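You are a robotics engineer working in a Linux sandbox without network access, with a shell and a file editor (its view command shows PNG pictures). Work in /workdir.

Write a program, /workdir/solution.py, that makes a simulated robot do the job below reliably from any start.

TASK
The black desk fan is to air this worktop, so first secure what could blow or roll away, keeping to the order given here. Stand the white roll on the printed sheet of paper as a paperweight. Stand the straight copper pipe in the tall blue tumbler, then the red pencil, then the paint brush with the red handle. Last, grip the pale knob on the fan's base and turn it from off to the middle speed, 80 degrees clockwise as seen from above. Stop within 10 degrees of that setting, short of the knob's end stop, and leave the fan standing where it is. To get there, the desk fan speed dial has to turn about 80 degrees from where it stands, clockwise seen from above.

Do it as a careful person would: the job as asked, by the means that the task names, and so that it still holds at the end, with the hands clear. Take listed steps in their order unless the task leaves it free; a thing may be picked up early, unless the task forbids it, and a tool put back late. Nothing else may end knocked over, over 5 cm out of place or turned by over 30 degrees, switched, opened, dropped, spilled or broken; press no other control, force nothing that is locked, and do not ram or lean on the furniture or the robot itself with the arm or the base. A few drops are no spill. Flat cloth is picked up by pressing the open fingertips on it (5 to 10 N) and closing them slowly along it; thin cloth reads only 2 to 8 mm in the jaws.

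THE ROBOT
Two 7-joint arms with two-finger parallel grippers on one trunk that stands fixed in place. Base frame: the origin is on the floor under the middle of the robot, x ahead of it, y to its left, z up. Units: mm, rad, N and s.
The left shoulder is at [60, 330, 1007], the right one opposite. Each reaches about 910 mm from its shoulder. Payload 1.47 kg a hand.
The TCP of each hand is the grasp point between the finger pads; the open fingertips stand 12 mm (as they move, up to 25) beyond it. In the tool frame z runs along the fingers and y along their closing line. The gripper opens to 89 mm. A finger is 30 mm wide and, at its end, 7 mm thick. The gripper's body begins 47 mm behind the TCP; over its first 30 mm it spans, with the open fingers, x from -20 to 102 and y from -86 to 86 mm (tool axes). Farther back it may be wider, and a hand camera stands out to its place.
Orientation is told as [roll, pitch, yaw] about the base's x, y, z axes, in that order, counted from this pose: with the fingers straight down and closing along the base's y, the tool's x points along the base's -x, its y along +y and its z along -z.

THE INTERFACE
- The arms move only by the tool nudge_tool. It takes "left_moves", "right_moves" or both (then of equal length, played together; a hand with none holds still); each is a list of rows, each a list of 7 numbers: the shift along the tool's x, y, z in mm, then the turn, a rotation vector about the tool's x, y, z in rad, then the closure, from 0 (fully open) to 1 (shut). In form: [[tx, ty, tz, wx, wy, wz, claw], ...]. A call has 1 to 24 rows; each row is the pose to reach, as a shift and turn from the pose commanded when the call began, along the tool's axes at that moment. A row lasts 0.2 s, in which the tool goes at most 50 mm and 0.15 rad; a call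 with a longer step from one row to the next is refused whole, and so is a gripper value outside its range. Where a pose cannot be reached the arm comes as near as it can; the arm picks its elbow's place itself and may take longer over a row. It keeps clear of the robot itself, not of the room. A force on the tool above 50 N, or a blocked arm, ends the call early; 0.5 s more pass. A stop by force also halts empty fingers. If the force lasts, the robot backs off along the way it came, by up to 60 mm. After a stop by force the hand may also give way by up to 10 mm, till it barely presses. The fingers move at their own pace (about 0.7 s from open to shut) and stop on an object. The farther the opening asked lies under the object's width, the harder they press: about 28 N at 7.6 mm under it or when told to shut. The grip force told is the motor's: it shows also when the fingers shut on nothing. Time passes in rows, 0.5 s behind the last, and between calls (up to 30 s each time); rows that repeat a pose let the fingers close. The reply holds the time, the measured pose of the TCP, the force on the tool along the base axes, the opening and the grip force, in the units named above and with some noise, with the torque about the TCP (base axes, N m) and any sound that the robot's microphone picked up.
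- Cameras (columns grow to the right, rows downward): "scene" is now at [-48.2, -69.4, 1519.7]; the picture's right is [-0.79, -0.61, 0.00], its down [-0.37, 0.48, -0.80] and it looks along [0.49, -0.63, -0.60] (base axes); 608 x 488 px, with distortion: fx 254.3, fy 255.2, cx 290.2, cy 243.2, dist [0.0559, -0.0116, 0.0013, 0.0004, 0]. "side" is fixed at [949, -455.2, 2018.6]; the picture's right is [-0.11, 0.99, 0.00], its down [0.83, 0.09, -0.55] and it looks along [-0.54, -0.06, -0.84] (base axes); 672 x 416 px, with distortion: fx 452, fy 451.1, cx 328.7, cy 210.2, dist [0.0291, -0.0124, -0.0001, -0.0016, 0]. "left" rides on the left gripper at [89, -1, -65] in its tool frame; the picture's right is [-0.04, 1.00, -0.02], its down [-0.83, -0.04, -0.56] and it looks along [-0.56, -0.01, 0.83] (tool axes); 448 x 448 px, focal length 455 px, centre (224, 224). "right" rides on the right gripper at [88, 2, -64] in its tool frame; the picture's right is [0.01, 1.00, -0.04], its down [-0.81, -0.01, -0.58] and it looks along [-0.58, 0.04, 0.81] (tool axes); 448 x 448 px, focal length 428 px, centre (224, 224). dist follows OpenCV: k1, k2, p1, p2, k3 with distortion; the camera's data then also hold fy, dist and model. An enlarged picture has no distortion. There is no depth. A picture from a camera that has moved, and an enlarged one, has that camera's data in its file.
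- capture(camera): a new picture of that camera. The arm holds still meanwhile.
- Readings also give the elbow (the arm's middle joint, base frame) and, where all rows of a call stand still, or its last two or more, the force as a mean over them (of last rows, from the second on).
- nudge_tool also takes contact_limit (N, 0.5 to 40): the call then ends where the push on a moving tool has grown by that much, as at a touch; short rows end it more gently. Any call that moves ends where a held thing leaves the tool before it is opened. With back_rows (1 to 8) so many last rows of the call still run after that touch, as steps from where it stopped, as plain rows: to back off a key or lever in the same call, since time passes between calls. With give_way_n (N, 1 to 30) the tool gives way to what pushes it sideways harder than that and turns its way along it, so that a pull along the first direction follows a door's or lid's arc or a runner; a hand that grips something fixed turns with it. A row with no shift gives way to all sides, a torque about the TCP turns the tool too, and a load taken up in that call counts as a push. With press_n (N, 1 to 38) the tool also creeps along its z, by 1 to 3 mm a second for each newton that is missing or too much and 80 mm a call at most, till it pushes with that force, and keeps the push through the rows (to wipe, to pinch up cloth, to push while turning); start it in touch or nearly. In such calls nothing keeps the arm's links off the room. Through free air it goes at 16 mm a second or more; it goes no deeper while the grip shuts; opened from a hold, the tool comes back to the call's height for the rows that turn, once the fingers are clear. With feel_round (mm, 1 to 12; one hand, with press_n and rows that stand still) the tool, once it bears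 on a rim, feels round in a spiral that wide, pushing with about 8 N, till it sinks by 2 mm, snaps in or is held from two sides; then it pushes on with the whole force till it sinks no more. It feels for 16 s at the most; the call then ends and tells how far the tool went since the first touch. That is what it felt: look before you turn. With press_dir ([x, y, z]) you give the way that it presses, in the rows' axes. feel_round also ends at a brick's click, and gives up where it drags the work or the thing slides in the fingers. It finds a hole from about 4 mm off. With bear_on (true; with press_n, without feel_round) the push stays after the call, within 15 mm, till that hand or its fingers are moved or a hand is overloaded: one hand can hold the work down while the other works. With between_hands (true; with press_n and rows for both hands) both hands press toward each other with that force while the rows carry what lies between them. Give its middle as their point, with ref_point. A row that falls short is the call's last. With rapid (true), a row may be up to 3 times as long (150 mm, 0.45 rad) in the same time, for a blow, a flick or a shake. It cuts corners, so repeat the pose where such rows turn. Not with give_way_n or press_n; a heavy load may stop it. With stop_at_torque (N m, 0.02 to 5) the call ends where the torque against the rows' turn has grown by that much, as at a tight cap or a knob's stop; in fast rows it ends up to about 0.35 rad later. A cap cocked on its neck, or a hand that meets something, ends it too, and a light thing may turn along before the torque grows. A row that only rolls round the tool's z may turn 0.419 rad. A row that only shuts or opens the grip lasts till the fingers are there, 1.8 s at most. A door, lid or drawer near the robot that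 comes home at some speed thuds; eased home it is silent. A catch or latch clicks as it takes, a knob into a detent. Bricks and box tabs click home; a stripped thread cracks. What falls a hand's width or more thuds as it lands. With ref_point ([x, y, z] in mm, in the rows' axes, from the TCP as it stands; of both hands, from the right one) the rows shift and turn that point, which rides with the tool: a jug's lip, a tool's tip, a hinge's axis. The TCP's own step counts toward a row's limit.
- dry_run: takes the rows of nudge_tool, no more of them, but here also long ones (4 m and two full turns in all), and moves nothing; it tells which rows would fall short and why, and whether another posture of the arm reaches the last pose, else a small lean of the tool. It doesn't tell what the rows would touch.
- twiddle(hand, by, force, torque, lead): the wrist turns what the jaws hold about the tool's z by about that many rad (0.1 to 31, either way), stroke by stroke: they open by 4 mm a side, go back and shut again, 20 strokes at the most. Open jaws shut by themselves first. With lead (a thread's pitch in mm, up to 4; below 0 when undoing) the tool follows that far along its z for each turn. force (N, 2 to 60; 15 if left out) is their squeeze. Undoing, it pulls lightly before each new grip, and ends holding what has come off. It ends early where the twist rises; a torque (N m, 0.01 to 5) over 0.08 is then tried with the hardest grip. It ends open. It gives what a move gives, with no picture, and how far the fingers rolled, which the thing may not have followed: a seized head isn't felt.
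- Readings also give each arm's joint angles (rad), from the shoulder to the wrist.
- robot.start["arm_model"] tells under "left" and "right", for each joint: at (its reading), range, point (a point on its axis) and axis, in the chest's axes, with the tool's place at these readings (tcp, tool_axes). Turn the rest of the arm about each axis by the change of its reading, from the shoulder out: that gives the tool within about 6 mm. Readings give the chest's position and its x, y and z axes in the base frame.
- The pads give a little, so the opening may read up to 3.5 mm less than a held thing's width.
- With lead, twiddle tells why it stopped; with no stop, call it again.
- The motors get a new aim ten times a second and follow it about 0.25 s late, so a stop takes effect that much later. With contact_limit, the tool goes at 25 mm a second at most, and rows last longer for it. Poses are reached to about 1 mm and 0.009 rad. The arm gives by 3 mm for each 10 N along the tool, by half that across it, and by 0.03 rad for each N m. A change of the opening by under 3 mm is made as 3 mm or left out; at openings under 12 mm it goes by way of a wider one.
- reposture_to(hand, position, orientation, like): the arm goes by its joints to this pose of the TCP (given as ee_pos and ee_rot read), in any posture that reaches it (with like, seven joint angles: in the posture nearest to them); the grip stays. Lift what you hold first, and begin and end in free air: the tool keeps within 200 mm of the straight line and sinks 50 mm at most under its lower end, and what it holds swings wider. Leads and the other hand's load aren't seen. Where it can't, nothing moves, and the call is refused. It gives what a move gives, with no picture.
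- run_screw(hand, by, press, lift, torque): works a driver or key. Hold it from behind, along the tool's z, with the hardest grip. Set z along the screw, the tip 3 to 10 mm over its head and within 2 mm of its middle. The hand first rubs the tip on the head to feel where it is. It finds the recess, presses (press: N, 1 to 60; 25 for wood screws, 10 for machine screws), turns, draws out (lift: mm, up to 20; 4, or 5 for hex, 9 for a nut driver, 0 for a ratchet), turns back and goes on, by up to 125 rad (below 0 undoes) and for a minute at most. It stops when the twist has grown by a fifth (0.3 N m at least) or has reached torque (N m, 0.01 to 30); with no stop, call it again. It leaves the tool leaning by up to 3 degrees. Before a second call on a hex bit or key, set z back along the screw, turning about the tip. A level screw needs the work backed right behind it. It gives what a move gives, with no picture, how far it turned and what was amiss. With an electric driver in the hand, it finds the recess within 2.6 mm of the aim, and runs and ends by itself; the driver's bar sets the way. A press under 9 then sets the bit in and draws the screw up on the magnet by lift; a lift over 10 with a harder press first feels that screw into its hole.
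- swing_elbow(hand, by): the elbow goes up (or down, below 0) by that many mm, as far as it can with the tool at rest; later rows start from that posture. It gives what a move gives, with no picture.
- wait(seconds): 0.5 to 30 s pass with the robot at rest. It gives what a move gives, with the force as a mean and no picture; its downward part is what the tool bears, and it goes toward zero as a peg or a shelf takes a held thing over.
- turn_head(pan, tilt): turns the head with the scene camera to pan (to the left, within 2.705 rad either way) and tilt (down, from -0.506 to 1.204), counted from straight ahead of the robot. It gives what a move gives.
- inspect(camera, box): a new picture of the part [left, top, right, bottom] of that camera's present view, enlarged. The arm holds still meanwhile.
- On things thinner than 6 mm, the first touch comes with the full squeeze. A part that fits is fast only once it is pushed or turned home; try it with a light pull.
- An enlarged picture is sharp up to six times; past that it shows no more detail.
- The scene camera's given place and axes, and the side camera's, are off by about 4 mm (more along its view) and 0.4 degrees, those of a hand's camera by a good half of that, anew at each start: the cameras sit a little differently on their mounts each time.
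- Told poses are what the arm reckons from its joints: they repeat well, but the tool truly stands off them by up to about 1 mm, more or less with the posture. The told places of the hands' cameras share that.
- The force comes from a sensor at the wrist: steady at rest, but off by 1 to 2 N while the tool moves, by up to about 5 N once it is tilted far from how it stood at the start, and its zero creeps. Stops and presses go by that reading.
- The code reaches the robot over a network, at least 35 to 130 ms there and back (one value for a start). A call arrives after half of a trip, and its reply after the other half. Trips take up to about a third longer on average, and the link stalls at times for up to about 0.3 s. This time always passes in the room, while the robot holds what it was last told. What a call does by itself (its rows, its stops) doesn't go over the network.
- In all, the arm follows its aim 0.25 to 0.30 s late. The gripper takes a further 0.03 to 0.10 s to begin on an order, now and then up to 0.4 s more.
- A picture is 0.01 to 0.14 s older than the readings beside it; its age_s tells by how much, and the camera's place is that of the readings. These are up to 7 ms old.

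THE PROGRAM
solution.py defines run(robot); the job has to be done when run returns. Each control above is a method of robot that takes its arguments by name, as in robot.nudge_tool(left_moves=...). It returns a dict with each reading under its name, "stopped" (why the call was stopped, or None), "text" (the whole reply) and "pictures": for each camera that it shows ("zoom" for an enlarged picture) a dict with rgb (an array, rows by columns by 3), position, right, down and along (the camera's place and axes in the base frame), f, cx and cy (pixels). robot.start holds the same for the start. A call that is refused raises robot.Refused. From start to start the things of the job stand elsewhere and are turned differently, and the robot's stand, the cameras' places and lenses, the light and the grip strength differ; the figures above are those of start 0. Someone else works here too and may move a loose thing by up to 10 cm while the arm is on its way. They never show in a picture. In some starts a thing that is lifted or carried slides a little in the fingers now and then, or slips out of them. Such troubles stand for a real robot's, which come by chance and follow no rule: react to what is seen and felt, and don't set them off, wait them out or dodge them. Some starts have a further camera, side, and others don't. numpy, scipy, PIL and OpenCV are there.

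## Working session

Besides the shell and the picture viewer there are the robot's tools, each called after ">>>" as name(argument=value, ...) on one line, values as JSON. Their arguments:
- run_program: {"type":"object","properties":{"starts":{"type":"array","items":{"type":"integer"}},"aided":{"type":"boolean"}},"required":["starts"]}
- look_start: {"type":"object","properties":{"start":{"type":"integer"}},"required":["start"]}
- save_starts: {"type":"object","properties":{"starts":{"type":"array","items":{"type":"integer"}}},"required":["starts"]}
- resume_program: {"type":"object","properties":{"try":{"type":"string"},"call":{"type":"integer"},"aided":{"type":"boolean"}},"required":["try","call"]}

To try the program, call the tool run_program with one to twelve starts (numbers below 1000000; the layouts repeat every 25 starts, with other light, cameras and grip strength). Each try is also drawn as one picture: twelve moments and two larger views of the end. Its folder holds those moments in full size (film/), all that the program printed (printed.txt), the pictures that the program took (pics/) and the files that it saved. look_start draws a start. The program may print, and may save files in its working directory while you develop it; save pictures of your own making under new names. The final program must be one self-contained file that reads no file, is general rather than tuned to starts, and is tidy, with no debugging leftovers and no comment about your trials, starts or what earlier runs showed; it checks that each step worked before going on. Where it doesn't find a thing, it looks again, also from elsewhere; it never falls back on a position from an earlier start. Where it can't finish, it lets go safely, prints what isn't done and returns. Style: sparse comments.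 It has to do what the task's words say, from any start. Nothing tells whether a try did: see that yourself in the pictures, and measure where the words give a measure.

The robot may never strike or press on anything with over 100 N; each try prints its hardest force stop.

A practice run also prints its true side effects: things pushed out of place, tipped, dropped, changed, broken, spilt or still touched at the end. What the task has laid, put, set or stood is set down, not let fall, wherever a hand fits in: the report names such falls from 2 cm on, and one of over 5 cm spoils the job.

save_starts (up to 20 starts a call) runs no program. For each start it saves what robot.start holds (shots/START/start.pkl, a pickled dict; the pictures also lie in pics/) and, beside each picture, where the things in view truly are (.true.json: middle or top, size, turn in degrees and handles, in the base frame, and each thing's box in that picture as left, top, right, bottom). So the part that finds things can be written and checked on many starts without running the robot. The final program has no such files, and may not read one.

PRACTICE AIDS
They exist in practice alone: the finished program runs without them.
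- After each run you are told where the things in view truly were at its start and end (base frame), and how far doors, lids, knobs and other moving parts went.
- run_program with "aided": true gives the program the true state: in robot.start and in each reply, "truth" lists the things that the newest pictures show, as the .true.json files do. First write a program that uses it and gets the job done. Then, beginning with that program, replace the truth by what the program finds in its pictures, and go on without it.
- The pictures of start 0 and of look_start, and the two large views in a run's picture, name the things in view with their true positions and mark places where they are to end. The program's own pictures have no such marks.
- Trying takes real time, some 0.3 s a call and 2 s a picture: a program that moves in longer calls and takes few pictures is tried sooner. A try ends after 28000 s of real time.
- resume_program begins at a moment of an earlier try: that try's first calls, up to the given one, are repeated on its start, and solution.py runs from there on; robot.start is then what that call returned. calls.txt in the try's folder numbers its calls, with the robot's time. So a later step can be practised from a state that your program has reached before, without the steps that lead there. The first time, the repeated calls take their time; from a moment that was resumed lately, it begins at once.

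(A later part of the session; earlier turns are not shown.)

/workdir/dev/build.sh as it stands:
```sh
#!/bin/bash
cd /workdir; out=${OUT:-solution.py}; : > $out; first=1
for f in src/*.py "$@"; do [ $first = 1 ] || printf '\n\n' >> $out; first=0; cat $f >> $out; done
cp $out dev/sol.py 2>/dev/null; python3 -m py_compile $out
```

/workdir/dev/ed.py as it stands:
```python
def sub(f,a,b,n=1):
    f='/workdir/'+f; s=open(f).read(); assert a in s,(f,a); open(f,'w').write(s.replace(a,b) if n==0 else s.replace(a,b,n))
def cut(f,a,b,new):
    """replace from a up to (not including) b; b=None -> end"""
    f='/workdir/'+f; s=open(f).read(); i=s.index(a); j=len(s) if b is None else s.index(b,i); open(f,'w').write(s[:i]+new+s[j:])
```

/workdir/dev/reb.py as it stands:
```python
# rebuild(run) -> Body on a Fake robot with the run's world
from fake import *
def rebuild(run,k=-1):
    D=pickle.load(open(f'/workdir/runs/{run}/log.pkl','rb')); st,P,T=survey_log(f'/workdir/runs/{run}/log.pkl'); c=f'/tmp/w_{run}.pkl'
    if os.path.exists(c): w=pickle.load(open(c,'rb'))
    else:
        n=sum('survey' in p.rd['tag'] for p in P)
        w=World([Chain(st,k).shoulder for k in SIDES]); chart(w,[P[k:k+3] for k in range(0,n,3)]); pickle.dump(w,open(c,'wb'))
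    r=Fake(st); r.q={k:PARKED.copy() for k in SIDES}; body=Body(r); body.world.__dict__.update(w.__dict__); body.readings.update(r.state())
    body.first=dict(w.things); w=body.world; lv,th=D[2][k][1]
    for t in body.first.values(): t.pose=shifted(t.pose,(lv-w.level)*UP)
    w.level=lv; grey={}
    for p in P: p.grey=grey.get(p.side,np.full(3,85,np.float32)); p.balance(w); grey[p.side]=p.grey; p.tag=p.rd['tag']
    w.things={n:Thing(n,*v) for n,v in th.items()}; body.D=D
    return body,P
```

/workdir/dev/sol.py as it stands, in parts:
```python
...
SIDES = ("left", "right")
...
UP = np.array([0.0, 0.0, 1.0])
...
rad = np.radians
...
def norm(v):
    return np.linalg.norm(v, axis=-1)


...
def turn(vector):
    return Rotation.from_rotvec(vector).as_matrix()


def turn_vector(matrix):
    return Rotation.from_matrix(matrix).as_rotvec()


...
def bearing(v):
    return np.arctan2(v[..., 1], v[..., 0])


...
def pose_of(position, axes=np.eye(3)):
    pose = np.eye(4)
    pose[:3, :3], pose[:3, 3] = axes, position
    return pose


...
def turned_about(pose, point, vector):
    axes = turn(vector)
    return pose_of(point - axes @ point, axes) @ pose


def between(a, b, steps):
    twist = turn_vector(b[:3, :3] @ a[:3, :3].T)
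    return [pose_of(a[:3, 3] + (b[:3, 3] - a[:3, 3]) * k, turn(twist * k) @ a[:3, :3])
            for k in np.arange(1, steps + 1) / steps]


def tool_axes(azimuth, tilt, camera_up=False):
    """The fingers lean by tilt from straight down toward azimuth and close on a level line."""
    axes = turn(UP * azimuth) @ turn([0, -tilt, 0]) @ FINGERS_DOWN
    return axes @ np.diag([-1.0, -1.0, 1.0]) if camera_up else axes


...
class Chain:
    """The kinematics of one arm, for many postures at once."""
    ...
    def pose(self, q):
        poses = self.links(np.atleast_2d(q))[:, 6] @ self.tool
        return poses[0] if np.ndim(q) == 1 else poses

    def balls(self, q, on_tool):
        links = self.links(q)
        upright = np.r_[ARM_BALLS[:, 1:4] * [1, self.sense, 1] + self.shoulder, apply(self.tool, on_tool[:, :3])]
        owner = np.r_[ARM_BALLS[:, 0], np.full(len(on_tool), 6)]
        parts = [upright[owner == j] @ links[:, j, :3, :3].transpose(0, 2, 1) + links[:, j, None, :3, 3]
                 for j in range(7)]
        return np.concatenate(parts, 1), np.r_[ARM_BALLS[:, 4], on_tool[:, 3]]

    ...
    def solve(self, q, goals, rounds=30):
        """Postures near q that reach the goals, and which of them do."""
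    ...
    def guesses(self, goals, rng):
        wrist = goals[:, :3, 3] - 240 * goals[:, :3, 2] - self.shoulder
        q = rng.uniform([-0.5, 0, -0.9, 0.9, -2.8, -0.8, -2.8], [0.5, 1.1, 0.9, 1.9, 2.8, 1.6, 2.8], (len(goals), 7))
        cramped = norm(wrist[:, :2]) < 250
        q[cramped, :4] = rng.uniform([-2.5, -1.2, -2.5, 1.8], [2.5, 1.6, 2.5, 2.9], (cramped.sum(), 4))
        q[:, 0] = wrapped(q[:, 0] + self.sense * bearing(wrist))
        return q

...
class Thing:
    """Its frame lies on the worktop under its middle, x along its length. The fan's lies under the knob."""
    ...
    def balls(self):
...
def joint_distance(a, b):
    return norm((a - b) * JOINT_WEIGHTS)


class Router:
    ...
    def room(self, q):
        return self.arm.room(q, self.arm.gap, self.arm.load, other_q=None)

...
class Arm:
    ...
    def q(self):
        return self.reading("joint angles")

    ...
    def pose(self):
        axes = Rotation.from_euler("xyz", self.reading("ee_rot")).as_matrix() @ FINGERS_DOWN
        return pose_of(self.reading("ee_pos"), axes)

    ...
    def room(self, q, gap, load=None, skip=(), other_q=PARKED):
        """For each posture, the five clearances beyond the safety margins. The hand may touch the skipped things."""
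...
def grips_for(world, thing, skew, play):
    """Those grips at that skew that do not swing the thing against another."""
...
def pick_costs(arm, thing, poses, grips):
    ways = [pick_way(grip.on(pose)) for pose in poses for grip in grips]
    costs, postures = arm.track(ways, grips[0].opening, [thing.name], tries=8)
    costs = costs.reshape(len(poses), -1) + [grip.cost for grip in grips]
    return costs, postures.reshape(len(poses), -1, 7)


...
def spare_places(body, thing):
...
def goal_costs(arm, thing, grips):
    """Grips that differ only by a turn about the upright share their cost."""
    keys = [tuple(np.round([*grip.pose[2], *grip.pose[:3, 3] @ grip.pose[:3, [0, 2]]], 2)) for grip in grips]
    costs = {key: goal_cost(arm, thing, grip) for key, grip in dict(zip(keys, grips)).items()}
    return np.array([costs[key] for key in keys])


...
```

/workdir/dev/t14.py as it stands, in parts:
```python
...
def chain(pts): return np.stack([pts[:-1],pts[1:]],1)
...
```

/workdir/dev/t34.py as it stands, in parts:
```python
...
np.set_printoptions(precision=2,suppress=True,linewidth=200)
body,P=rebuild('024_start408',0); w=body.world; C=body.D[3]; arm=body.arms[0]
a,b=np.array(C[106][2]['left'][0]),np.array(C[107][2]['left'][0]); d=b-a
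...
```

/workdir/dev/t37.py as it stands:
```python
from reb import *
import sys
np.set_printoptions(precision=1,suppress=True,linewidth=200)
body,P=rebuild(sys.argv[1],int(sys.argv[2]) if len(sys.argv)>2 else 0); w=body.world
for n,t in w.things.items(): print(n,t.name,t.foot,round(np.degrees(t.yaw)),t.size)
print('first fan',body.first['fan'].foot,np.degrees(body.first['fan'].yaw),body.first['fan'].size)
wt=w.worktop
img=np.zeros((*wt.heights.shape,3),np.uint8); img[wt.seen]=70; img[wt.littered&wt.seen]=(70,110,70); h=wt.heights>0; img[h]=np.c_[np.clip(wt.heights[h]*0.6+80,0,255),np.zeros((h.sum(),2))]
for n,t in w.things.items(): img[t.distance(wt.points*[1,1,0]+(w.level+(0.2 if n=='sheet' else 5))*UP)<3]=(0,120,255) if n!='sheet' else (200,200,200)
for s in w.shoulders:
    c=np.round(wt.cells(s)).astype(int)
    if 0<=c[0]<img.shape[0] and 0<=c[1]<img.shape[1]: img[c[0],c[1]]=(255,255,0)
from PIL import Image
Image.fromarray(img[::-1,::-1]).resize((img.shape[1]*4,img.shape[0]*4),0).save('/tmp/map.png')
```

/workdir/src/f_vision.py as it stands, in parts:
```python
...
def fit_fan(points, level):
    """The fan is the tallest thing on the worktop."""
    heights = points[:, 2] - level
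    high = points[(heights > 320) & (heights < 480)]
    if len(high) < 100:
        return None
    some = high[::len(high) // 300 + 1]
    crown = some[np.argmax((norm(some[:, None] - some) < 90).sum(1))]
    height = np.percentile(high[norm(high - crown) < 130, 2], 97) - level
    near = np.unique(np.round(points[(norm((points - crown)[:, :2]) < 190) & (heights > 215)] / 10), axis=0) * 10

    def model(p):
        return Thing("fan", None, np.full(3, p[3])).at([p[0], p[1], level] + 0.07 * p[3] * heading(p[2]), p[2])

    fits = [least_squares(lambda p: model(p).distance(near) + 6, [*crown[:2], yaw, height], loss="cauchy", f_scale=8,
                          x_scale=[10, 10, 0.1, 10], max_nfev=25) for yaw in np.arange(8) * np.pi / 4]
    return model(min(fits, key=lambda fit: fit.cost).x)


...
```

```bash
cd /workdir/dev && python3 - <<'E'
from ed import *
sub('src/f_vision.py','''    """The fan is the tallest thing on the worktop."""''','''    """The fan is the tallest thing on the worktop. Where no motor shows behind its guard, it faces the robot."""''')
sub('src/f_vision.py','key=lambda fit: fit.cost).x)','key=lambda fit: fit.cost * (4 + np.cos(fit.x[2] - bearing(crown)))).x)')
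E
./build.sh dev/x_log.py; for r in 409 410; do grep -n 'TROUBLE\|== find\|== plan\|NOWAY\|STOP.*left\|STOP.*slip' ../runs/024_start$r/log.txt | cut -c1-200 | head -14; python3 t37.py 024_start$r -1; cp /tmp/map.png /tmp/map$r.png; done; python3 mos.py /tmp/m.png 2 600 /tmp/map409.png /tmp/map410.png
```

```text
36:  34 t57.3 nudge l feel_level>lower>feel [557.7 616.5 872.4] F [0.4 0.2 0.8] M [-0.04, 0.04, 0.02] g 39.7 STOP stopped in row 8 (left hand): the force on the tool changed by as much as was asked; t
41:  39 t69.3 nudge l feel_level>lower>feel [559.7 536.7 872.6] F [-0.3  0.   1. ] M [-0.03, 0.01, 0.01] g 39.7 STOP stopped in row 7 (left hand): the force on the tool changed by as much as was asked
46:  44 t81.1 nudge l feel_level>lower>feel [502.7 547.3 872.5] F [0.1 0.2 0.9] M [-0.02, 0.06, 0.02] g 39.7 STOP stopped in row 7 (left hand): the force on the tool changed by as much as was asked; t
58:== find ['sheet'] [741.8 532.4 844.9] yaw 165 [196.9 139.1   0.5]  cpu1
61:== find ['roll'] [676.1 874.1 844.9] yaw 0 [65.5 65.5 88.9]  cpu1
62:== plan_pick [] left tilt 40 u along 0 skew 0.0 open 89 cost 1.3  cpu2
70:TROUBLE Trouble the roll is no longer where it was seen 
74:== find ['roll'] [747.9 888.7 844.9] yaw 0 [65.4 65.4 88.7]  cpu1
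77:== find ['sheet'] [741.6 532.1 844.9] yaw 165 [196.7 139.    0.5]  cpu1
80:== find ['roll'] [747.9 888.9 844.9] yaw 0 [65.6 65.6 88.7]  cpu1
82:TROUBLE Trouble no arm can take the roll to its place 
86:== find ['roll'] [747.9 888.9 844.9] yaw 0 [65.5 65.5 88.8]  cpu1
89:== find ['sheet'] [741.9 532.7 844.9] yaw 165 [196.9 139.    0.5]  cpu1
92:== find ['roll'] [747.9 888.5 844.9] yaw 0 [65.4 65.4 88.7]  cpu1
roll roll [747.6 889.1 844.9] 0 [65.4 65.4 88.9]
sheet sheet [741.7 532.3 844.9] 165 [196.7 138.9   0.5]
tumbler tumbler [425.7 646.  844.9] 0 [ 69.4  69.4 169.6]
pipe pipe [539.4 695.8 844.9] -164 [83.5 14.  14. ]
pencil pencil [494.1 775.8 844.9] 167 [119.6  15.4   7. ]
brush brush [692.4 749.6 844.9] -31 [202.5  54.5  17. ]
fan fan [523.4 204.8 844.9] -147 [365.2 365.2 365.2]
knob knob [523.4 204.8 878.3] -147 [29.6 29.6 24. ]
first fan [523.4 204.8 844.9] -146.74524125816677 [365.2 365.2 365.2]
49:  47 t77.6 nudge l feel_level>lower>feel [533.6 519.5 970. ] F [-0.5  0.   0.9] M [-0.01, -0.02, 0.03] g 40.4 STOP stopped in row 24 (left hand): the force on the tool changed by as much as was ask
54:  52 t88.5 nudge l feel_level>lower>feel [523.5 292.8 970.4] F [-0.2  0.1  0.5] M [-0.01, 0.0, 0.01] g 40.4 STOP stopped in row 24 (left hand): the force on the tool changed by as much as was asked
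65:== find ['sheet'] [710.7 503.3 942.4] yaw 20 [222.2 156.8   0.5]  cpu1
68:== find ['roll'] [507.9 796.  942.4] yaw 0 [72.9 72.9 97.6]  cpu1
69:== plan_pick [] left tilt 40 u along 0 skew 0.0 open 89 cost 0.6  cpu2
81:  70 t120.5 repos l set_down>swing [ 704.4  515.9 1081.4] F [0.  0.1 0.3] M [0.0, 0.03, 0.0] g 9.2 STOP stopped (left hand): the held thing left the tool; the commanded pose is now the measured  
83:TROUBLE Trouble the arm was stopped: stopped (left hand): the held thing left the tool; the commanded pose is now the measured one 
92:== find ['roll'] [650.2 545.4 978.7] yaw 64 [72.5 72.5 97.1] LYING cpu4
95:== find ['sheet'] [711.7 505.  942.4] yaw 20 [224.4 158.2   0.5]  cpu1
100:== find ['roll'] [649.6 547.3 978.7] yaw 65 [72.6 72.6 97.2] LYING cpu3
102:TROUBLE Trouble no arm can take the roll to its place 
109:== find ['roll'] [649.7 546.7 978.7] yaw 65 [72.5 72.5 97. ] LYING cpu4
112:== find ['sheet'] [711.9 503.  942.4] yaw 20 [222.9 157.5   0.5]  cpu1
118:== find ['roll'] [649.8 545.7 978.7] yaw 65 [72.6 72.6 97.2] LYING cpu4
sheet sheet [710.6 504.2 942.4] 20 [222.8 157.5   0.5]
tumbler tumbler [437.2 394.1 942.4] 0 [ 78.4  78.4 190. ]
pipe pipe [282.1 581.2 942.4] -120 [128.7  16.2  14. ]
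pencil pencil [285.4 436.8 942.4] 140 [136.9  15.6   7. ]
brush brush [544.8 671.3 942.4] 39 [225.9  49.3  17. ]
fan fan [697.7 103.6 942.4] -154 [416.6 416.6 416.6]
knob knob [697.7 103.6 980.6] -154 [33.7 33.7 27.3]
roll roll [650.1 546.6 978.8] 65 [72.7 72.7 97.3]
first fan [697.7 103.6 942.4] -154.28513253934085 [416.6 416.6 416.6]
```

View /workdir/runs/024_start410/film.png

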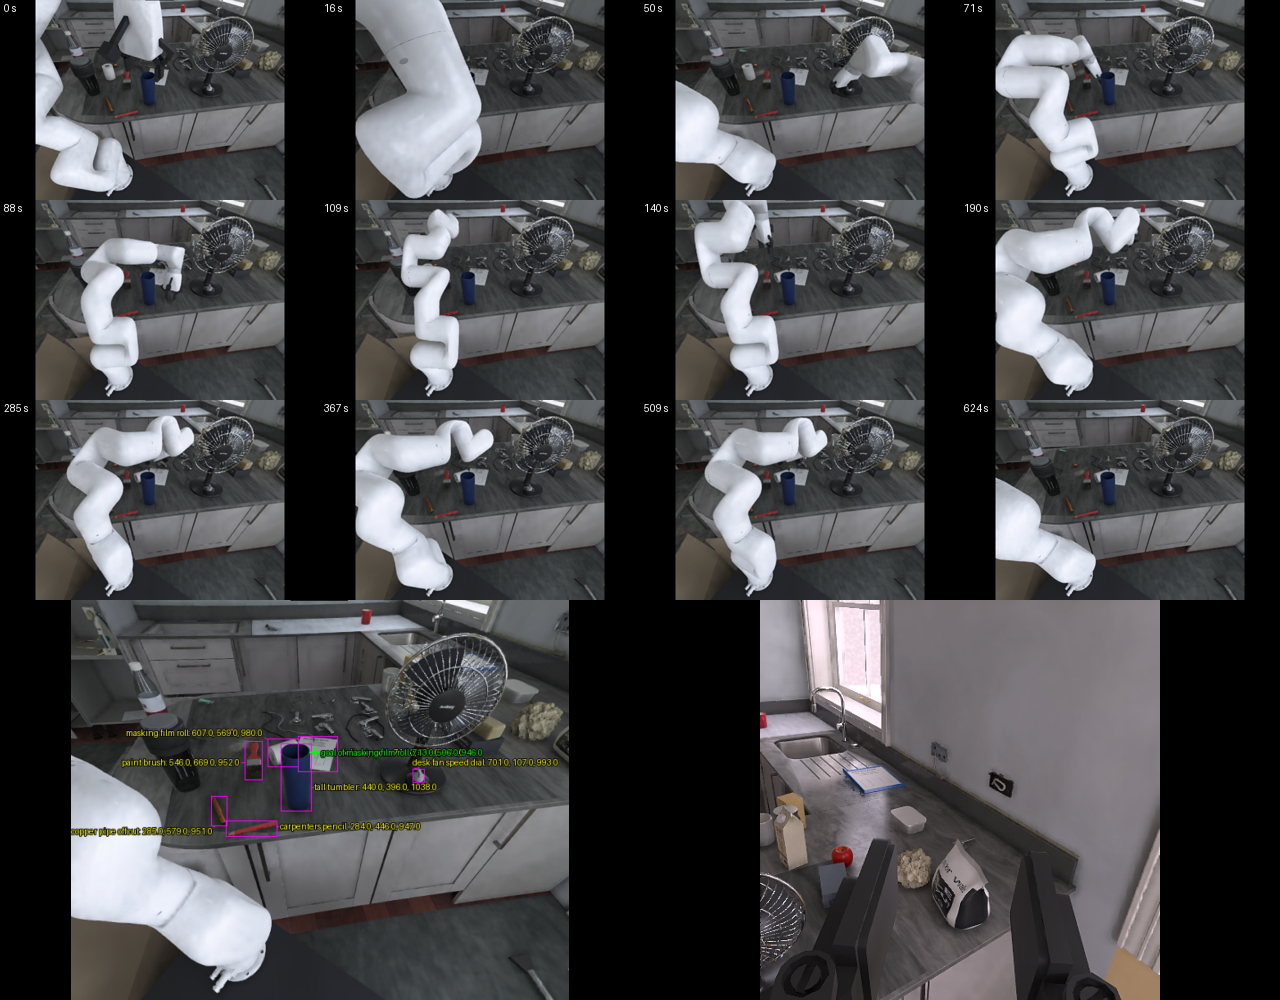

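View /tmp/m.png

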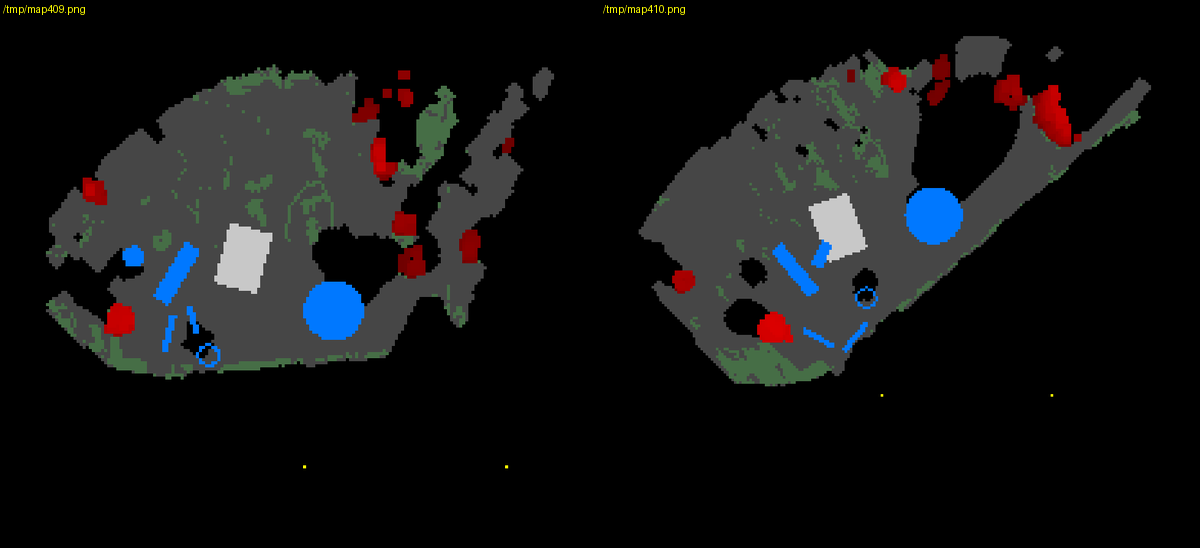

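```bash
cd /workdir/dev && cat > t41.py <<'E'
from reb import *
import sys
np.set_printoptions(precision=1,suppress=True,linewidth=200)
for run in sys.argv[1:]:
    body,P=rebuild(run); w=body.world; thing=w.things['roll']; arm=body.arms[0]
    ee=[] if thing.upright else [replace(thing, pose=turned_about(thing.pose, thing.middle, UP * np.pi))]
    for t in [thing]+ee:
        G=list(grips_for(w,t,0.0,26)); pc=pick_costs(arm,t,[t.pose],G)[0][0]; gc=goal_costs(arm,t,G)
        print(run,len(G),'pickable',np.isfinite(pc).sum(),'placeable',np.isfinite(gc).sum(),'both',np.isfinite(pc+gc).sum(),'places',len(spare_places(body,t)))
        for g,a,b in zip(G,pc,gc):
            if np.isfinite(a) or (np.isfinite(b) and not t.upright and abs(g.pose[1,2])<0.01): print('   tilt',round(np.degrees(np.arccos(-g.pose[2,2]))),'az',round(np.degrees(bearing(g.pose[:3,2]))),'up' if g.pose[2,0]>0 else 'dn',round(a,1),round(b,1))
E
python3 t41.py 024_start409 024_start410
```

```text
024_start409 240 pickable 0 placeable 144 both 0 places 90
024_start410 70 pickable 0 placeable 56 both 0 places 90
   tilt 30 az 0 dn inf 0.3
   tilt 30 az 0 up inf 0.3
   tilt 45 az 0 dn inf 0.4
   tilt 45 az 0 up inf 0.5
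   tilt 60 az 0 dn inf 0.7
   tilt 60 az 0 up inf 1.0
   tilt 75 az 0 up inf 1.9
   tilt 90 az 0 up inf 6.2
024_start410 70 pickable 0 placeable 56 both 0 places 90
   tilt 30 az 0 dn inf 0.3
   tilt 30 az 0 up inf 0.3
   tilt 45 az 0 dn inf 0.5
   tilt 45 az 0 up inf 0.5
   tilt 60 az 0 dn inf 0.8
   tilt 60 az 0 up inf 0.9
   tilt 75 az 0 up inf 1.9
   tilt 90 az 0 up inf 1.7
```

```bash
cd /workdir && diff dev/src_023/f_vision.py src/f_vision.py; diff dev/src_023/g_plan.py src/g_plan.py; grep -n 'roll = Thing("roll"' -B3 -A3 runs/022_*/solution.py | head -12;  grep -n 'def roll_grips' -A16 $(ls runs/022_*/solution.py | head -1)
```

```text
17d16
<     """Colours are judged against the worktop's grey."""
113,114c112
< def edge_support(picture, slope, middles, axes, sizes):
<     """For each guess at the roll, how well its edges follow those of the picture."""
---
> def edge_support(picture, blur, middles, axes, sizes):
122c120,121
<     down, right = [ndimage.map_coordinates(part * (picture.hidden == 0), pixels.T[::-1], order=1) for part in slope]
---
>     slope = slopes(picture, blur, 0.04) * (picture.hidden == 0)
>     down, right = [ndimage.map_coordinates(part, pixels.T[::-1], order=1) for part in slope]
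142c141,142
<     guesses = np.c_[rng.choice(white[:, :2], count), rng.uniform(0, np.pi, count), np.ones(count), rng.random(count) < 0.85]
---
>     guesses = np.c_[rng.choice(white[:, :2], count), rng.uniform(0, np.pi, count),
>                     np.ones(count), rng.random(count) < 0.85]
144c144
<         support = np.array([edge_support(picture, slopes(picture, blur, 0.04), *rolls(guesses)) for picture in pictures])
---
>         support = np.array([edge_support(picture, blur, *rolls(guesses)) for picture in pictures])
220,222c220,222
<     parts = np.r_[0.5 * ring, 0.475 * ring + 0.42 * UP], np.array(list(product((-0.46, 0.46), (-0.12, 0.12), (0.42, 0.81))))
<     drum, ridge = [picture.cover(apply(knob.pose, part * knob.size[0])) for part in parts]
<     return drum | ridge
---
>     drum = np.r_[0.5 * ring, 0.475 * ring + 0.42 * UP] * knob.size[0]
>     ridge = np.array(list(product((-0.46, 0.46), (-0.12, 0.12), (0.42, 0.81)))) * knob.size[0]
>     return picture.cover(apply(knob.pose, drum)) | picture.cover(apply(knob.pose, ridge))
232d231
<     """Match the outline of the knob and its ridge, anywhere in the picture."""
247c246,247
<     for blur, growth, twists in ((0.9, 0.05, range(-90, 90, 12)), (0.5, 0.02, range(-90, 90, 6)), (0.3, 0.008, range(-7, 8))):
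---
>     rounds = (0.9, 0.05, range(-90, 90, 12)), (0.5, 0.02, range(-90, 90, 6)), (0.3, 0.008, range(-7, 8))
>     for blur, growth, twists in rounds:
255c255
<     """The fan is the tallest thing on the worktop."""
---
>     """The fan is the tallest thing on the worktop. Where no motor shows behind its guard, it faces the robot."""
270c270
<     return model(min(fits, key=lambda fit: fit.cost).x)
---
>     return model(min(fits, key=lambda fit: fit.cost * (4 + np.cos(fit.x[2] - bearing(crown)))).x)
274d273
<     """Fill the world from the survey's pictures."""
6a7,9
> # Where along a rod it may be gripped and how wide it is there, as shares of its size, and the cost.
> PLAIN_GRIPS = [(along, 1, 0) for along in (-0.38, -0.2, 0, 0.2, 0.38)]
> BRUSH_GRIPS = [(-0.3, 1, 0), (-0.19, 1, 0), (-0.42, 1, 2), (0.12, 0.4, 0), (0.36, 0.6, 1)]
55d57
<     """The height of the pads' lowest corner, counted from the TCP."""
66,82c68,85
< def square_grips(thing):
<     length, width, height = thing.size
<     if thing.name == "roll":
<         point = (height - 24) * UP
<         azimuths, tilts = (range(0, 360, 15), range(0, 81, 20)) if thing.upright else (range(-30, 31, 10), range(30, 91, 15))
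<         for azimuth, tilt, camera_up in product(azimuths, tilts, (False, True)):
<             axes = tool_axes(rad(azimuth), rad(tilt), camera_up)
<             yield Grip(pose_of(point - 5 * axes[:, 2], axes), point, width, (tilt / 80 if thing.upright else azimuth / 25) ** 2)
<         return
<     if thing.name == "brush":
<         places = [(-0.3, width, 0), (-0.19, width, 0), (-0.42, width, 2), (0.12, 0.4 * width, 0), (0.36, 0.6 * width, 1)]
<     else:
<         places = [(share, width, 0) for share in (-0.38, -0.2, 0, 0.2, 0.38)]
<     for (share, width, cost), tilt, camera_up in product(places, range(-60, 61, 15), (False, True)):
<         point = np.array([share * length, 0, 0])
<         pose = low_grip(tool_axes(0.0, rad(tilt), camera_up), width, height)
<         yield Grip(shifted(pose, point), point, width, cost + (tilt / 60) ** 4)
---
> def roll_grips(roll):
>     _, width, height = roll.size
>     point = (height - 24) * UP
>     azimuths = range(0, 360, 15) if roll.upright else range(-30, 31, 10)
>     tilts = range(0, 81, 20) if roll.upright else range(30, 91, 15)
>     for azimuth, tilt, camera_up in product(azimuths, tilts, (False, True)):
>         axes = tool_axes(rad(azimuth), rad(tilt), camera_up)
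>         cost = (tilt / 80 if roll.upright else azimuth / 25) ** 2
>         yield Grip(pose_of(point - 5 * axes[:, 2], axes), point, width, cost)
> 
> 
> def rod_grips(rod):
>     length, width, height = rod.size
>     places = BRUSH_GRIPS if rod.name == "brush" else PLAIN_GRIPS
>     for (along, across, cost), tilt, camera_up in product(places, range(-60, 61, 15), (False, True)):
>         point = np.array([along * length, 0, 0])
>         pose = low_grip(tool_axes(0.0, rad(tilt), camera_up), across * width, height)
>         yield Grip(shifted(pose, point), point, across * width, cost + (tilt / 60) ** 4)
87c90,91
<     for grip, angle in product(square_grips(thing), {skew, -skew}):
---
>     opening, shares = opening_for(thing, skew, play), np.linspace(0, 1, 6 if skew else 1)
>     for grip, angle in product(rod_grips(thing) if thing.name in RODS else roll_grips(thing), {skew, -skew}):
89,90c93,94
<         grip = replace(grip, opening=opening_for(thing, skew, play), skew=angle, cost=grip.cost + 30 * (skew * tilt) ** 2)
<         swing = [replace(thing, pose=grip.swung(thing.pose, share)).balls() for share in np.linspace(0, 1, 6 if skew else 1)]
---
>         grip = replace(grip, opening=opening, skew=angle, cost=grip.cost + 30 * (skew * tilt) ** 2)
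>         swing = [replace(thing, pose=grip.swung(thing.pose, share)).balls() for share in shares]
115d118
<     """Poses for the roll on the sheet, and their costs."""
123d125
<     """Poses on bare worktop where the thing could be put down for a new grip."""
171c173,174
<         return (arm.track([pick_way(place @ grip.pose) for place in places], FULL_GAP, ["roll"], tries=8)[0] + costs).min()
---
>         ways = [pick_way(place @ grip.pose) for place in places]
>         return (arm.track(ways, FULL_GAP, ["roll"], tries=8)[0] + costs).min()
184,185c187
<     keys = [tuple(np.round([*grip.pose[2], grip.pose[:3, 3] @ grip.pose[:3, 2], grip.pose[:3, 3] @ grip.pose[:3, 0]], 2))
<             for grip in grips]
---
>     keys = [tuple(np.round([*grip.pose[2], *grip.pose[:3, 3] @ grip.pose[:3, [0, 2]]], 2)) for grip in grips]
runs/022_start305/solution.py-937-        best = np.argsort(-support.sum(0))[:80]
runs/022_start305/solution.py-938-        guesses = np.repeat(guesses[best], 40, 0) + spread * rng.normal(0, [1, 1, 0.025, 0.003, 0], (3200, 5))
runs/022_start305/solution.py-939-    middle, axis, size = [part[0] for part in rolls(guesses)]
runs/022_start305/solution.py:940:    roll = Thing("roll", pose_of(middle - axis * size[2] / 2, turn(np.cross(UP, axis) * np.pi / 2)), size)
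runs/022_start305/solution.py-941-    second, first = np.sort(np.r_[0, support[:, best[0]]])[-2:]
runs/022_start305/solution.py-942-    return [Sighting(roll, max((1 - second) / 0.55, (0.58 - first) / 0.04))]
runs/022_start305/solution.py-943-
--
runs/022_start308/solution.py-937-        best = np.argsort(-support.sum(0))[:80]
runs/022_start308/solution.py-938-        guesses = np.repeat(guesses[best], 40, 0) + spread * rng.normal(0, [1, 1, 0.025, 0.003, 0], (3200, 5))
runs/022_start308/solution.py-939-    middle, axis, size = [part[0] for part in rolls(guesses)]
runs/022_start308/solution.py:940:    roll = Thing("roll", pose_of(middle - axis * size[2] / 2, turn(np.cross(UP, axis) * np.pi / 2)), size)
```

```bash
cd /workdir && grep -n 'def square_grips' -A12 $(ls runs/022_*/solution.py | head -1); grep -h 'LYING' runs/022_*/log.txt | cut -c1-80 | awk 'NR%2==0'; cat dev/x_drop.py
```

```text
1157:def square_grips(thing):
1158-    length, width, height = thing.size
1159-    if thing.name == "roll":
1160-        point = (height - 24) * UP
1161-        azimuths, tilts = (range(0, 360, 15), range(0, 81, 20)) if thing.upright else (range(-30, 31, 10), range(30, 91, 15))
1162-        for azimuth, tilt, camera_up in product(azimuths, tilts, (False, True)):
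1163-            axes = tool_axes(rad(azimuth), rad(tilt), camera_up)
1164-            yield Grip(pose_of(point - 5 * axes[:, 2], axes), point, width, (tilt / 80 if thing.upright else azimuth / 25) ** 2)
1165-        return
1166-    if thing.name == "brush":
1167-        places = [(-0.3, width, 0), (-0.19, width, 0), (-0.42, width, 2), (0.12, 0.4 * width, 0), (0.36, 0.6 * width, 1)]
1168-    else:
1169-        places = [(share, width, 0) for share in (-0.38, -0.2, 0, 0.2, 0.38)]
== find ['roll'] [718.8 614.  910.2] yaw -59 [69.4 69.4 92.5] LYING cpu4
== find ['roll'] [466. 597. 991.] yaw -20 [73.7 73.7 99.4] LYING cpu3
== find ['roll'] [456.7 606.  990.6] yaw -27 [73.  73.  98.3] LYING cpu4
== find ['roll'] [330.7 865.8 863.9] yaw -42 [69.1 69.1 92.6] LYING cpu3
== find ['roll'] [299.1 895.6 863.7] yaw -41 [68.7 68.7 92.2] LYING cpu3
== find ['roll'] [298.6 897.9 863.7] yaw -43 [68.8 68.8 92.3] LYING cpu3
# dev only: lay the roll on its side on the way, then stop after the roll step
_set_down=set_down; DROPPED=[]
def set_down(arm,places,extras=0.0):
    if arm.load.name=='roll' and not DROPPED:
        DROPPED.append(1); w=arm.world; rng=np.random.default_rng(int(abs(arm.pose[0,3])*10))
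        here=(arm.pose@arm.load.pose)[:3,3]*[1,1,0]+w.level*UP
        for k in range(40):
            foot=here+(w.things['sheet'].foot-here)*rng.uniform(0,.8); a=rng.uniform(0,6.28)
            poses=[turned_about(pose_of(foot+35*UP,turn(UP*y)),foot+70*UP,heading(a)*1.0)@np.linalg.inv(arm.load.pose) for y in np.arange(12)*np.pi/6]
            if w.distance(foot+70*UP)<80 and k<30: continue
            try: arm.body.approach({arm:[[p] for p in poses]},FULL_GAP); break
            except NoWay: pass
        arm.jaws(89); arm.line(shifted(arm.pose,60*UP)); arm.jaws(0)
        raise Trouble('dropped on purpose')
    return _set_down(arm,places,extras)
Job.stand_in_tumbler=lambda self,name: None
Job.set_knob=lambda self: None
```

```bash
cd /workdir/dev && python3 - <<'E'
from ed import *
sub('src/f_vision.py','''    roll = Thing("roll", pose_of(middle - axis * size[2] / 2, turn(np.cross(UP, axis) * np.pi / 2)), size)
''','''    axes = turn(UP * bearing(axis)) @ turn([0, np.arccos(axis[2]), 0])
    roll = Thing("roll", pose_of(middle - axis * size[2] / 2, axes), size)
''')
E
./build.sh dev/x_log.py; cat > t42.py <<'E'
from reb import *
np.set_printoptions(precision=1,suppress=True,linewidth=200)
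body,P=rebuild('024_start409'); w=body.world; t=w.things['roll']; arm=body.arms[0]
b=bearing(t.foot-arm.chain.shoulder)
for tilt in (45,50,55,60,70,80):
  for up in (0,1):
    out=[]
    for az in (-30,-15,0,15,30):
        axes=tool_axes(b+rad(az),rad(tilt),up); g=pose_of(t.foot+(t.size[2]-24)*UP-5*axes[:,2],axes)
        G=np.array([g]*60); q,ok=arm.chain.solve(arm.chain.guesses(G,body.rng),G)
        if not ok.any(): out.append('-'); continue
        r=arm.room(q[ok],89,None,['roll']); k=np.argmax(r.min(1)); out.append(f'{ok.sum()} {(r.min(1)>0).sum()} {r[k,:2]} q4 {q[ok][k,3]:.2f}')
    print(tilt,up,' | '.join(out))
E
python3 t42.py
```

```text
45 0 - | - | - | - | -
45 1 - | - | - | - | -
50 0 - | 7 0 [-38.8   7.2] q4 0.42 | 28 0 [-32.5   4.7] q4 0.62 | 14 0 [-37.1   4.5] q4 0.41 | -
50 1 - | 17 0 [-39.1  16.3] q4 0.42 | 38 0 [-31.4  43.6] q4 0.63 | 17 0 [-35.5  49.1] q4 0.42 | -
55 0 - | 24 0 [-33.   -0.9] q4 0.68 | 39 0 [-37.4  -6.4] q4 0.67 | 20 0 [-30.8  -6.4] q4 0.68 | -
55 1 - | 40 0 [-33.3  12.4] q4 0.68 | 39 0 [-37.3  41.6] q4 0.79 | 39 0 [-29.2  47.9] q4 0.69 | -
60 0 - | 26 0 [-38.8  -5.6] q4 0.74 | 45 0 [-41.8 -16.3] q4 0.74 | 29 0 [-31.5 -17.3] q4 0.73 | -
60 1 - | 40 0 [-23.9  12.2] q4 0.68 | 45 0 [-34.   39.9] q4 0.71 | 38 0 [-27.7  39.6] q4 0.69 | -
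70 0 24 0 [-28.3 -23. ] q4 0.62 | 25 0 [-35.6   0.1] q4 0.79 | 59 0 [-18.1 -12.8] q4 0.65 | 32 0 [-32.3 -18.2] q4 0.76 | 29 0 [ -4.1 -15.9] q4 0.69
70 1 29 0 [-28.4 -23. ] q4 0.61 | 52 0 [-23.8  11.7] q4 0.73 | 45 0 [-22.2  22.6] q4 0.70 | 47 0 [-27.8  20.7] q4 0.72 | 38 0 [-1.4 21.1] q4 0.70
80 0 27 0 [-39.8 -23. ] q4 0.76 | 31 0 [-37.6   1.7] q4 0.77 | 55 0 [-28.2  -8.6] q4 0.39 | 30 0 [-36.3  -8.8] q4 0.76 | 35 0 [ 1.7 -8.8] q4 0.75
80 1 34 0 [-27.9 -23. ] q4 0.74 | 51 0 [-36.2   8.7] q4 0.76 | 48 0 [-1.3  3.5] q4 0.57 | 46 0 [-33.8   3.2] q4 0.72 | 36 4 [3.9 3.2] q4 0.76
```

```bash
cd /workdir/dev && cat t35.py; python3 t35.py; cat t36.py | head -40
```

```text
from reb import *
import re,glob
np.set_printoptions(precision=2,suppress=True,linewidth=200)
for f in sorted(glob.glob('../runs/0[12]*/log.pkl')):
    if not os.path.exists(f[:-3]+'txt'): continue
    txt=open(f[:-3]+'txt').read()
    ms=list(re.finditer(r'^  (\d+) t[\d.]+ repos (\w).*STOP',txt,re.M))
    if not ms: continue
    D=pickle.load(open(f,'rb'))
    if len(D)<4: continue
    C=D[3]
    for m in ms:
        n=int(m[1]); s='left' if m[2]=='l' else 'right'
        if len(C[n-1])<5: continue
        a=np.array([x for x in C[:n-1] if x[2][s][0] is not None][-1][2][s][0]); b=np.array(C[n-1][2][s][0]); g=np.array(C[n-1][4])
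        print(f[8:20],n,'delta',g-a,'done',b-a,'share',(b-a)/(g-a))
020_start320 129 delta [ 0.07 -0.09 -0.08 -0.12  0.33  0.13 -0.87] done [0. 0. 0. 0. 0. 0. 0.] share [ 0.03 -0.   -0.   -0.    0.    0.   -0.  ]
020_start321 131 delta [ 0.49 -0.41  0.18 -0.06 -0.91 -0.53 -1.83] done [ 0.13  0.3   0.11 -0.61 -0.27  0.5  -0.63] share [ 0.28 -0.74  0.58  9.82  0.29 -0.95  0.34]
022_start316 90 delta [-0.18 -0.02 -0.11 -0.27  0.97 -0.05  0.33] done [-0.17 -0.01 -0.12 -0.27  0.96 -0.05  0.34] share [0.94 0.85 1.1  1.01 1.   0.93 1.  ]
024_start401 63 delta [-0.08 -0.1   0.33  0.04  0.3  -0.04 -0.47] done [-0.    0.    0.   -0.    0.    0.   -0.01] share [ 0.05 -0.02  0.01 -0.08  0.01 -0.1   0.01]
024_start401 162 delta [ 0.75 -0.55 -0.17 -0.01 -0.8   0.   -2.  ] done [ 0.38  0.21 -0.08 -0.74 -0.26  0.79 -1.21] share [  0.51  -0.38   0.46  80.25   0.33 284.07   0.6 ]
024_start410 70 delta [-0.3  -0.03  0.64  0.27  0.41 -0.24 -1.44] done [-0.26 -0.05  0.57  0.27  0.45 -0.24 -1.47] share [0.85 1.63 0.9  1.   1.11 1.   1.02]
from reb import *
np.set_printoptions(precision=2,suppress=True,linewidth=200)
for run,n in(('020_start321',131),('024_start401',162)):
    body,P=rebuild(run,0); w=body.world; C=body.D[3]
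    L=[l for l in open(f'../runs/{run}/log.txt')]; i=[k for k,l in enumerate(L) if l.startswith(f'  {n} t')][0]; print(''.join(l[:130].rstrip()+'\n' for l in L[i-4:i+1]))
    s='left' if ' repos l' in L[i] else 'right'; arm=body.arms[SIDES.index(s)]; ch=arm.chain
    a=np.array([x for x in C[:n-1] if x[2][s][0] is not None][-1][2][s][0]); b=np.array(C[n-1][2][s][0]); g=np.array(C[n-1][4])
    ld=Thing(*C[n-1][3][0][1:]); print(a,b,g,{k:t.foot.round() for k,t in w.things.items()})
    for k in RODS: w.things.pop(k,None)
    print('stop',ch.pose(b)[:3,3].round(),ch.pose(b)[:3,2],'wrist',apply(ch.pose(b),[0,0,-247]).round(),'load',apply(ch.pose(b),ld.balls()[[0,-1],:3]).round().tolist())
    for q in np.linspace(a,g,9): T=ch.pose(q); print('   ',T[:3,3].round(),T[:3,2],apply(T,[0,0,-247]).round(),apply(T,ld.balls()[[0,-1],:3]).round().tolist(),arm.room(q[None],50,ld).round(), 'angle to stop',norm(turn_vector(T[:3,:3]@ch.pose(b)[:3,:3].T)).round(2))
```

```bash
cd /workdir/dev && cat > t43.py <<'E'
from reb import *
np.set_printoptions(precision=2,suppress=True,linewidth=200)
for run,n in(('020_start321',131),('024_start401',162),('024_start410',70),('024_start408',108)):
    body,P=rebuild(run,0); w=body.world; C=body.D[3]
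    L=[l for l in open(f'../runs/{run}/log.txt')]; i=[k for k,l in enumerate(L) if l.startswith(f'  {n} t')][0]
    s='left' if ' repos l' in L[i] else 'right'; arm=body.arms[SIDES.index(s)]; ch=arm.chain
    a=np.array([x for x in C[:n-1] if x[2][s][0] is not None][-1][2][s][0]); b=np.array(C[n-1][2][s][0]); g=np.array(C[n-1][4])
    A,B,G=ch.pose(a),ch.pose(b),ch.pose(g); way=between(A,G,40)
    ang=[norm(turn_vector(T[:3,:3]@B[:3,:3].T)) for T in way]; d=[norm((T-B)[:3,3]) for T in way]
    print(run,'jd',joint_distance(a,g).round(2),'total angle',norm(turn_vector(A[:3,:3]@G[:3,:3].T)).round(2),'chord',norm((A-G)[:3,3]).round(),'min ang',np.min(ang).round(2),np.argmin(ang),'min d',np.min(d).round(),np.argmin(d), 'z', A[2,3].round(),B[2,3].round(),G[2,3].round())
    print('  a',a,'\n  b',b,'\n  g',g)
E
python3 t43.py
```

```text
020_start321 jd 0.86 total angle 2.93 chord 444.0 min ang 0.46 10 min d 42.0 7 z 1031.0 1115.0 1405.0
  a [-0.5  -0.08 -0.05  1.94  0.    1.28  0.37] 
  b [-0.36  0.23  0.06  1.33 -0.27  1.78 -0.26] 
  g [-0.01 -0.49  0.13  1.88 -0.91  0.75 -1.46]
024_start401 jd 1.07 total angle 2.81 chord 407.0 min ang 0.58 19 min d 33.0 16 z 999.0 1149.0 1352.0
  a [-0.55  0.13  0.09  1.87 -0.12  0.89  0.37] 
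  b [-0.16  0.34  0.01  1.13 -0.38  1.68 -0.84] 
  g [ 0.2  -0.42 -0.08  1.86 -0.91  0.9  -1.63]
024_start410 jd 0.67 total angle 1.58 chord 260.0 min ang 0.0 39 min d 1.0 39 z 1088.0 1081.0 1081.0
  a [-0.69  0.48  0.15  1.18 -0.35  1.17  0.68] 
  b [-0.94  0.44  0.72  1.44  0.1   0.93 -0.79] 
  g [-0.99  0.45  0.79  1.44  0.05  0.93 -0.76]
024_start408 jd 1.15 total angle 1.43 chord 110.0 min ang 0.0 39 min d 1.0 39 z 1119.0 1025.0 1026.0
  a [-0.9   0.29 -0.46  1.51  1.    1.25 -1.58] 
  b [-0.13  0.57 -0.83  1.76  1.98 -0.41 -1.56] 
  g [-0.15  0.56 -0.8   1.77  1.95 -0.42 -1.54]
```

```bash
cd /workdir/dev && cat > t44.py <<'E'
from reb import *
import re,glob
np.set_printoptions(precision=2,suppress=True,linewidth=200)
R=[]
for f in sorted(glob.glob('../runs/02[0-4]*/log.pkl')):
    D=pickle.load(open(f,'rb'))
    if len(D)<4 or len(D[3][0])<5: continue
    st=D[0]; ch={s:Chain(st,s) for s in SIDES}; q={s:np.array(st[s+'_joint angles']) for s in SIDES}
    for n,ctl,rd,load,like in D[3]:
        if rd['left'][0] is None: continue
        new={s:np.array(rd[s][0]) for s in SIDES}
        if like is not None:
            like=np.array(like); s=min(SIDES,key=lambda s:norm(ch[s].pose(new[s])[:3,3]-ch[s].pose(like)[:3,3])-1e-3*norm(new[s]-q[s]))
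            if norm(ch[s].pose(new[s])[:3,3]-ch[s].pose(like)[:3,3])<5:
                B=ch[s].balls(np.array([new[s],like]),np.zeros((1,4)))[0]
                R.append((joint_distance(q[s],like),norm(B[0]-B[1]).max(),joint_distance(new[s],like),bool(load)))
                if R[-1][1]>30: print(f[8:20],n,np.array(R[-1]),like,new[s]-like)
        q=new
R=np.array(R); print(len(R))
for lo,hi in((0,.1),(.1,.2),(.2,.35),(.35,.6),(.6,1),(1,9)):
    m=(R[:,0]>=lo)&(R[:,0]<hi); print(lo,hi,m.sum(),np.percentile(R[m,1],[50,90,99,100]),np.percentile(R[m,2],[50,90,99,100]))
print('total jd per run',R[:,0].sum()/50)
E
python3 t44.py
```

```text
020_start316 65 [  0.9  154.88   1.29   0.  ] [-1.   -0.52  0.08  2.16 -1.27  0.21  1.32] [-1.05 -0.13  0.62 -0.36 -0.95 -0.65  1.32]
020_start320 40 [  0.72 127.46   0.65   0.  ] [-1.03  1.11  2.37  1.32 -1.42  2.16 -2.24] [-0.36 -0.39 -0.36  0.05  0.55 -0.42 -0.16]
020_start321 166 [ 0.87 82.07  0.84  0.  ] [ 0.89  0.48 -0.22  1.92  0.58 -0.72 -0.34] [-0.61  0.07  0.8  -0.07  0.1  -0.16 -0.44]
020_start322 121 [ 1.24 55.91  0.26  1.  ] [ 0.43 -0.91 -1.14  1.7  -1.34  0.74 -1.65] [-0.11  0.19 -0.08  0.02  0.24 -0.18 -0.07]
020_start322 122 [ 0.5  31.37  0.15  1.  ] [-0.05 -0.79 -0.92  2.   -1.47  0.68 -2.21] [-0.1   0.09  0.02  0.    0.09 -0.1  -0.02]
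021_start300 88 [ 1.01 52.84  0.23  0.  ] [-0.03 -1.17 -1.15  1.91 -0.85  0.67 -0.21] [-0.09  0.17 -0.05  0.03  0.29 -0.12 -0.17]
021_start305 260 [  0.56 119.23   0.96   0.  ] [ 0.07  0.07 -0.72  2.26 -1.04 -1.11  0.28] [ 0.63  0.41 -0.82 -0.06  0.13 -0.32  0.29]
021_start305 266 [  0.75 208.4    1.35   0.  ] [ 0.02 -0.24 -0.82  2.51 -0.63 -0.7  -0.  ] [ 0.71  0.8  -1.09 -0.14 -0.23 -0.5   0.79]
021_start314 41 [ 0.76 41.2   0.35  0.  ] [-0.01  0.83  0.92  0.69 -0.17  0.99 -0.65] [ 0.13 -0.08 -0.4  -0.01  0.38  0.01 -0.12]
021_start314 116 [ 0.56 46.26  0.43  0.  ] [-1.5   0.75  0.85  0.73  0.37  1.25 -1.07] [ 0.18 -0.07 -0.5  -0.03  0.38  0.09 -0.1 ]
021_start319 33 [ 0.68 39.24  0.18  0.  ] [-1.42 -1.05  0.62  1.7   1.26  1.58 -0.69] [ 0.14  0.09  0.04  0.01 -0.13 -0.12  0.04]
023_start326 100 [  0.93 137.86   0.63   1.  ] [-1.49 -1.    0.96  1.68  0.29  1.27 -2.09] [ 0.38  0.44  0.08 -0.01 -0.6   0.01  0.41]
023_start329 74 [ 0.87 55.05  0.58  0.  ] [-1.32  0.47  0.67  2.19 -0.93 -0.81  0.28] [ 0.44 -0.07 -0.51 -0.04 -0.02 -0.14  0.19]
023_start331 177 [  0.78 100.39   0.44   0.  ] [ 0.24 -1.1  -0.75  1.88 -1.05  1.66 -1.17] [-0.32  0.25 -0.03  0.04  0.29 -0.27 -0.17]
023_start338 50 [ 0.37 70.86  0.29  0.  ] [-2.27 -1.2   1.11  2.    0.57  0.97  0.65] [ 0.12  0.23  0.04  0.03 -0.31 -0.1   0.21]
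023_start338 180 [  1.07 199.6    1.     0.  ] [ 0.54  1.1  -2.53  1.61  0.3   1.3   1.18] [ 0.79 -0.48  0.06 -0.02 -0.89  0.1   0.59]
023_start346 155 [ 0.58 68.84  0.3   0.  ] [-1.03 -0.87  1.22  1.49 -0.1   1.63  1.14] [ 0.1   0.24  0.15 -0.01 -0.25  0.05  0.19]
024_start402 66 [ 0.91 32.98  0.5   0.  ] [-0.47  0.02 -0.3   1.78  1.16  1.12 -1.6 ] [ 0.41  0.   -0.41  0.    0.    0.   -0.  ]
024_start403 83 [ 1.02 34.72  0.57  0.  ] [ 0.4   0.11 -0.55  0.84 -1.12  0.09  1.29] [-0.43 -0.01  0.53 -0.02 -0.17  0.05  0.06]
024_start407 169 [ 0.41 52.04  0.27  1.  ] [ 0.59  0.88 -1.75  1.38 -1.14  2.46 -2.1 ] [ 0.01 -0.19  0.22 -0.03 -0.17  0.17  0.08]
024_start410 118 [ 0.96 61.39  0.26  0.  ] [-1.73 -1.22  1.24  1.88  0.26  0.98  1.02] [ 0.07  0.21  0.07  0.01 -0.29 -0.02  0.2 ]
3597
0 0.1 251 [ 2.75  8.5  11.43 14.49] [0.02 0.07 0.09 0.09]
0.1 0.2 133 [ 3.31  7.46 15.8  21.03] [0.03 0.07 0.14 0.17]
0.2 0.35 457 [ 2.88  8.26 17.57 21.22] [0.03 0.08 0.18 0.29]
0.35 0.6 1060 [  3.18  10.05  20.77 119.23] [0.03 0.1  0.33 0.96]
0.6 1 1241 [  3.45   9.26  24.25 208.4 ] [0.03 0.1  0.31 1.35]
1 9 455 [  4.03  11.84  26.38 199.6 ] [0.04 0.1  0.26 1.  ]
total jd per run 43.77142645832873
```

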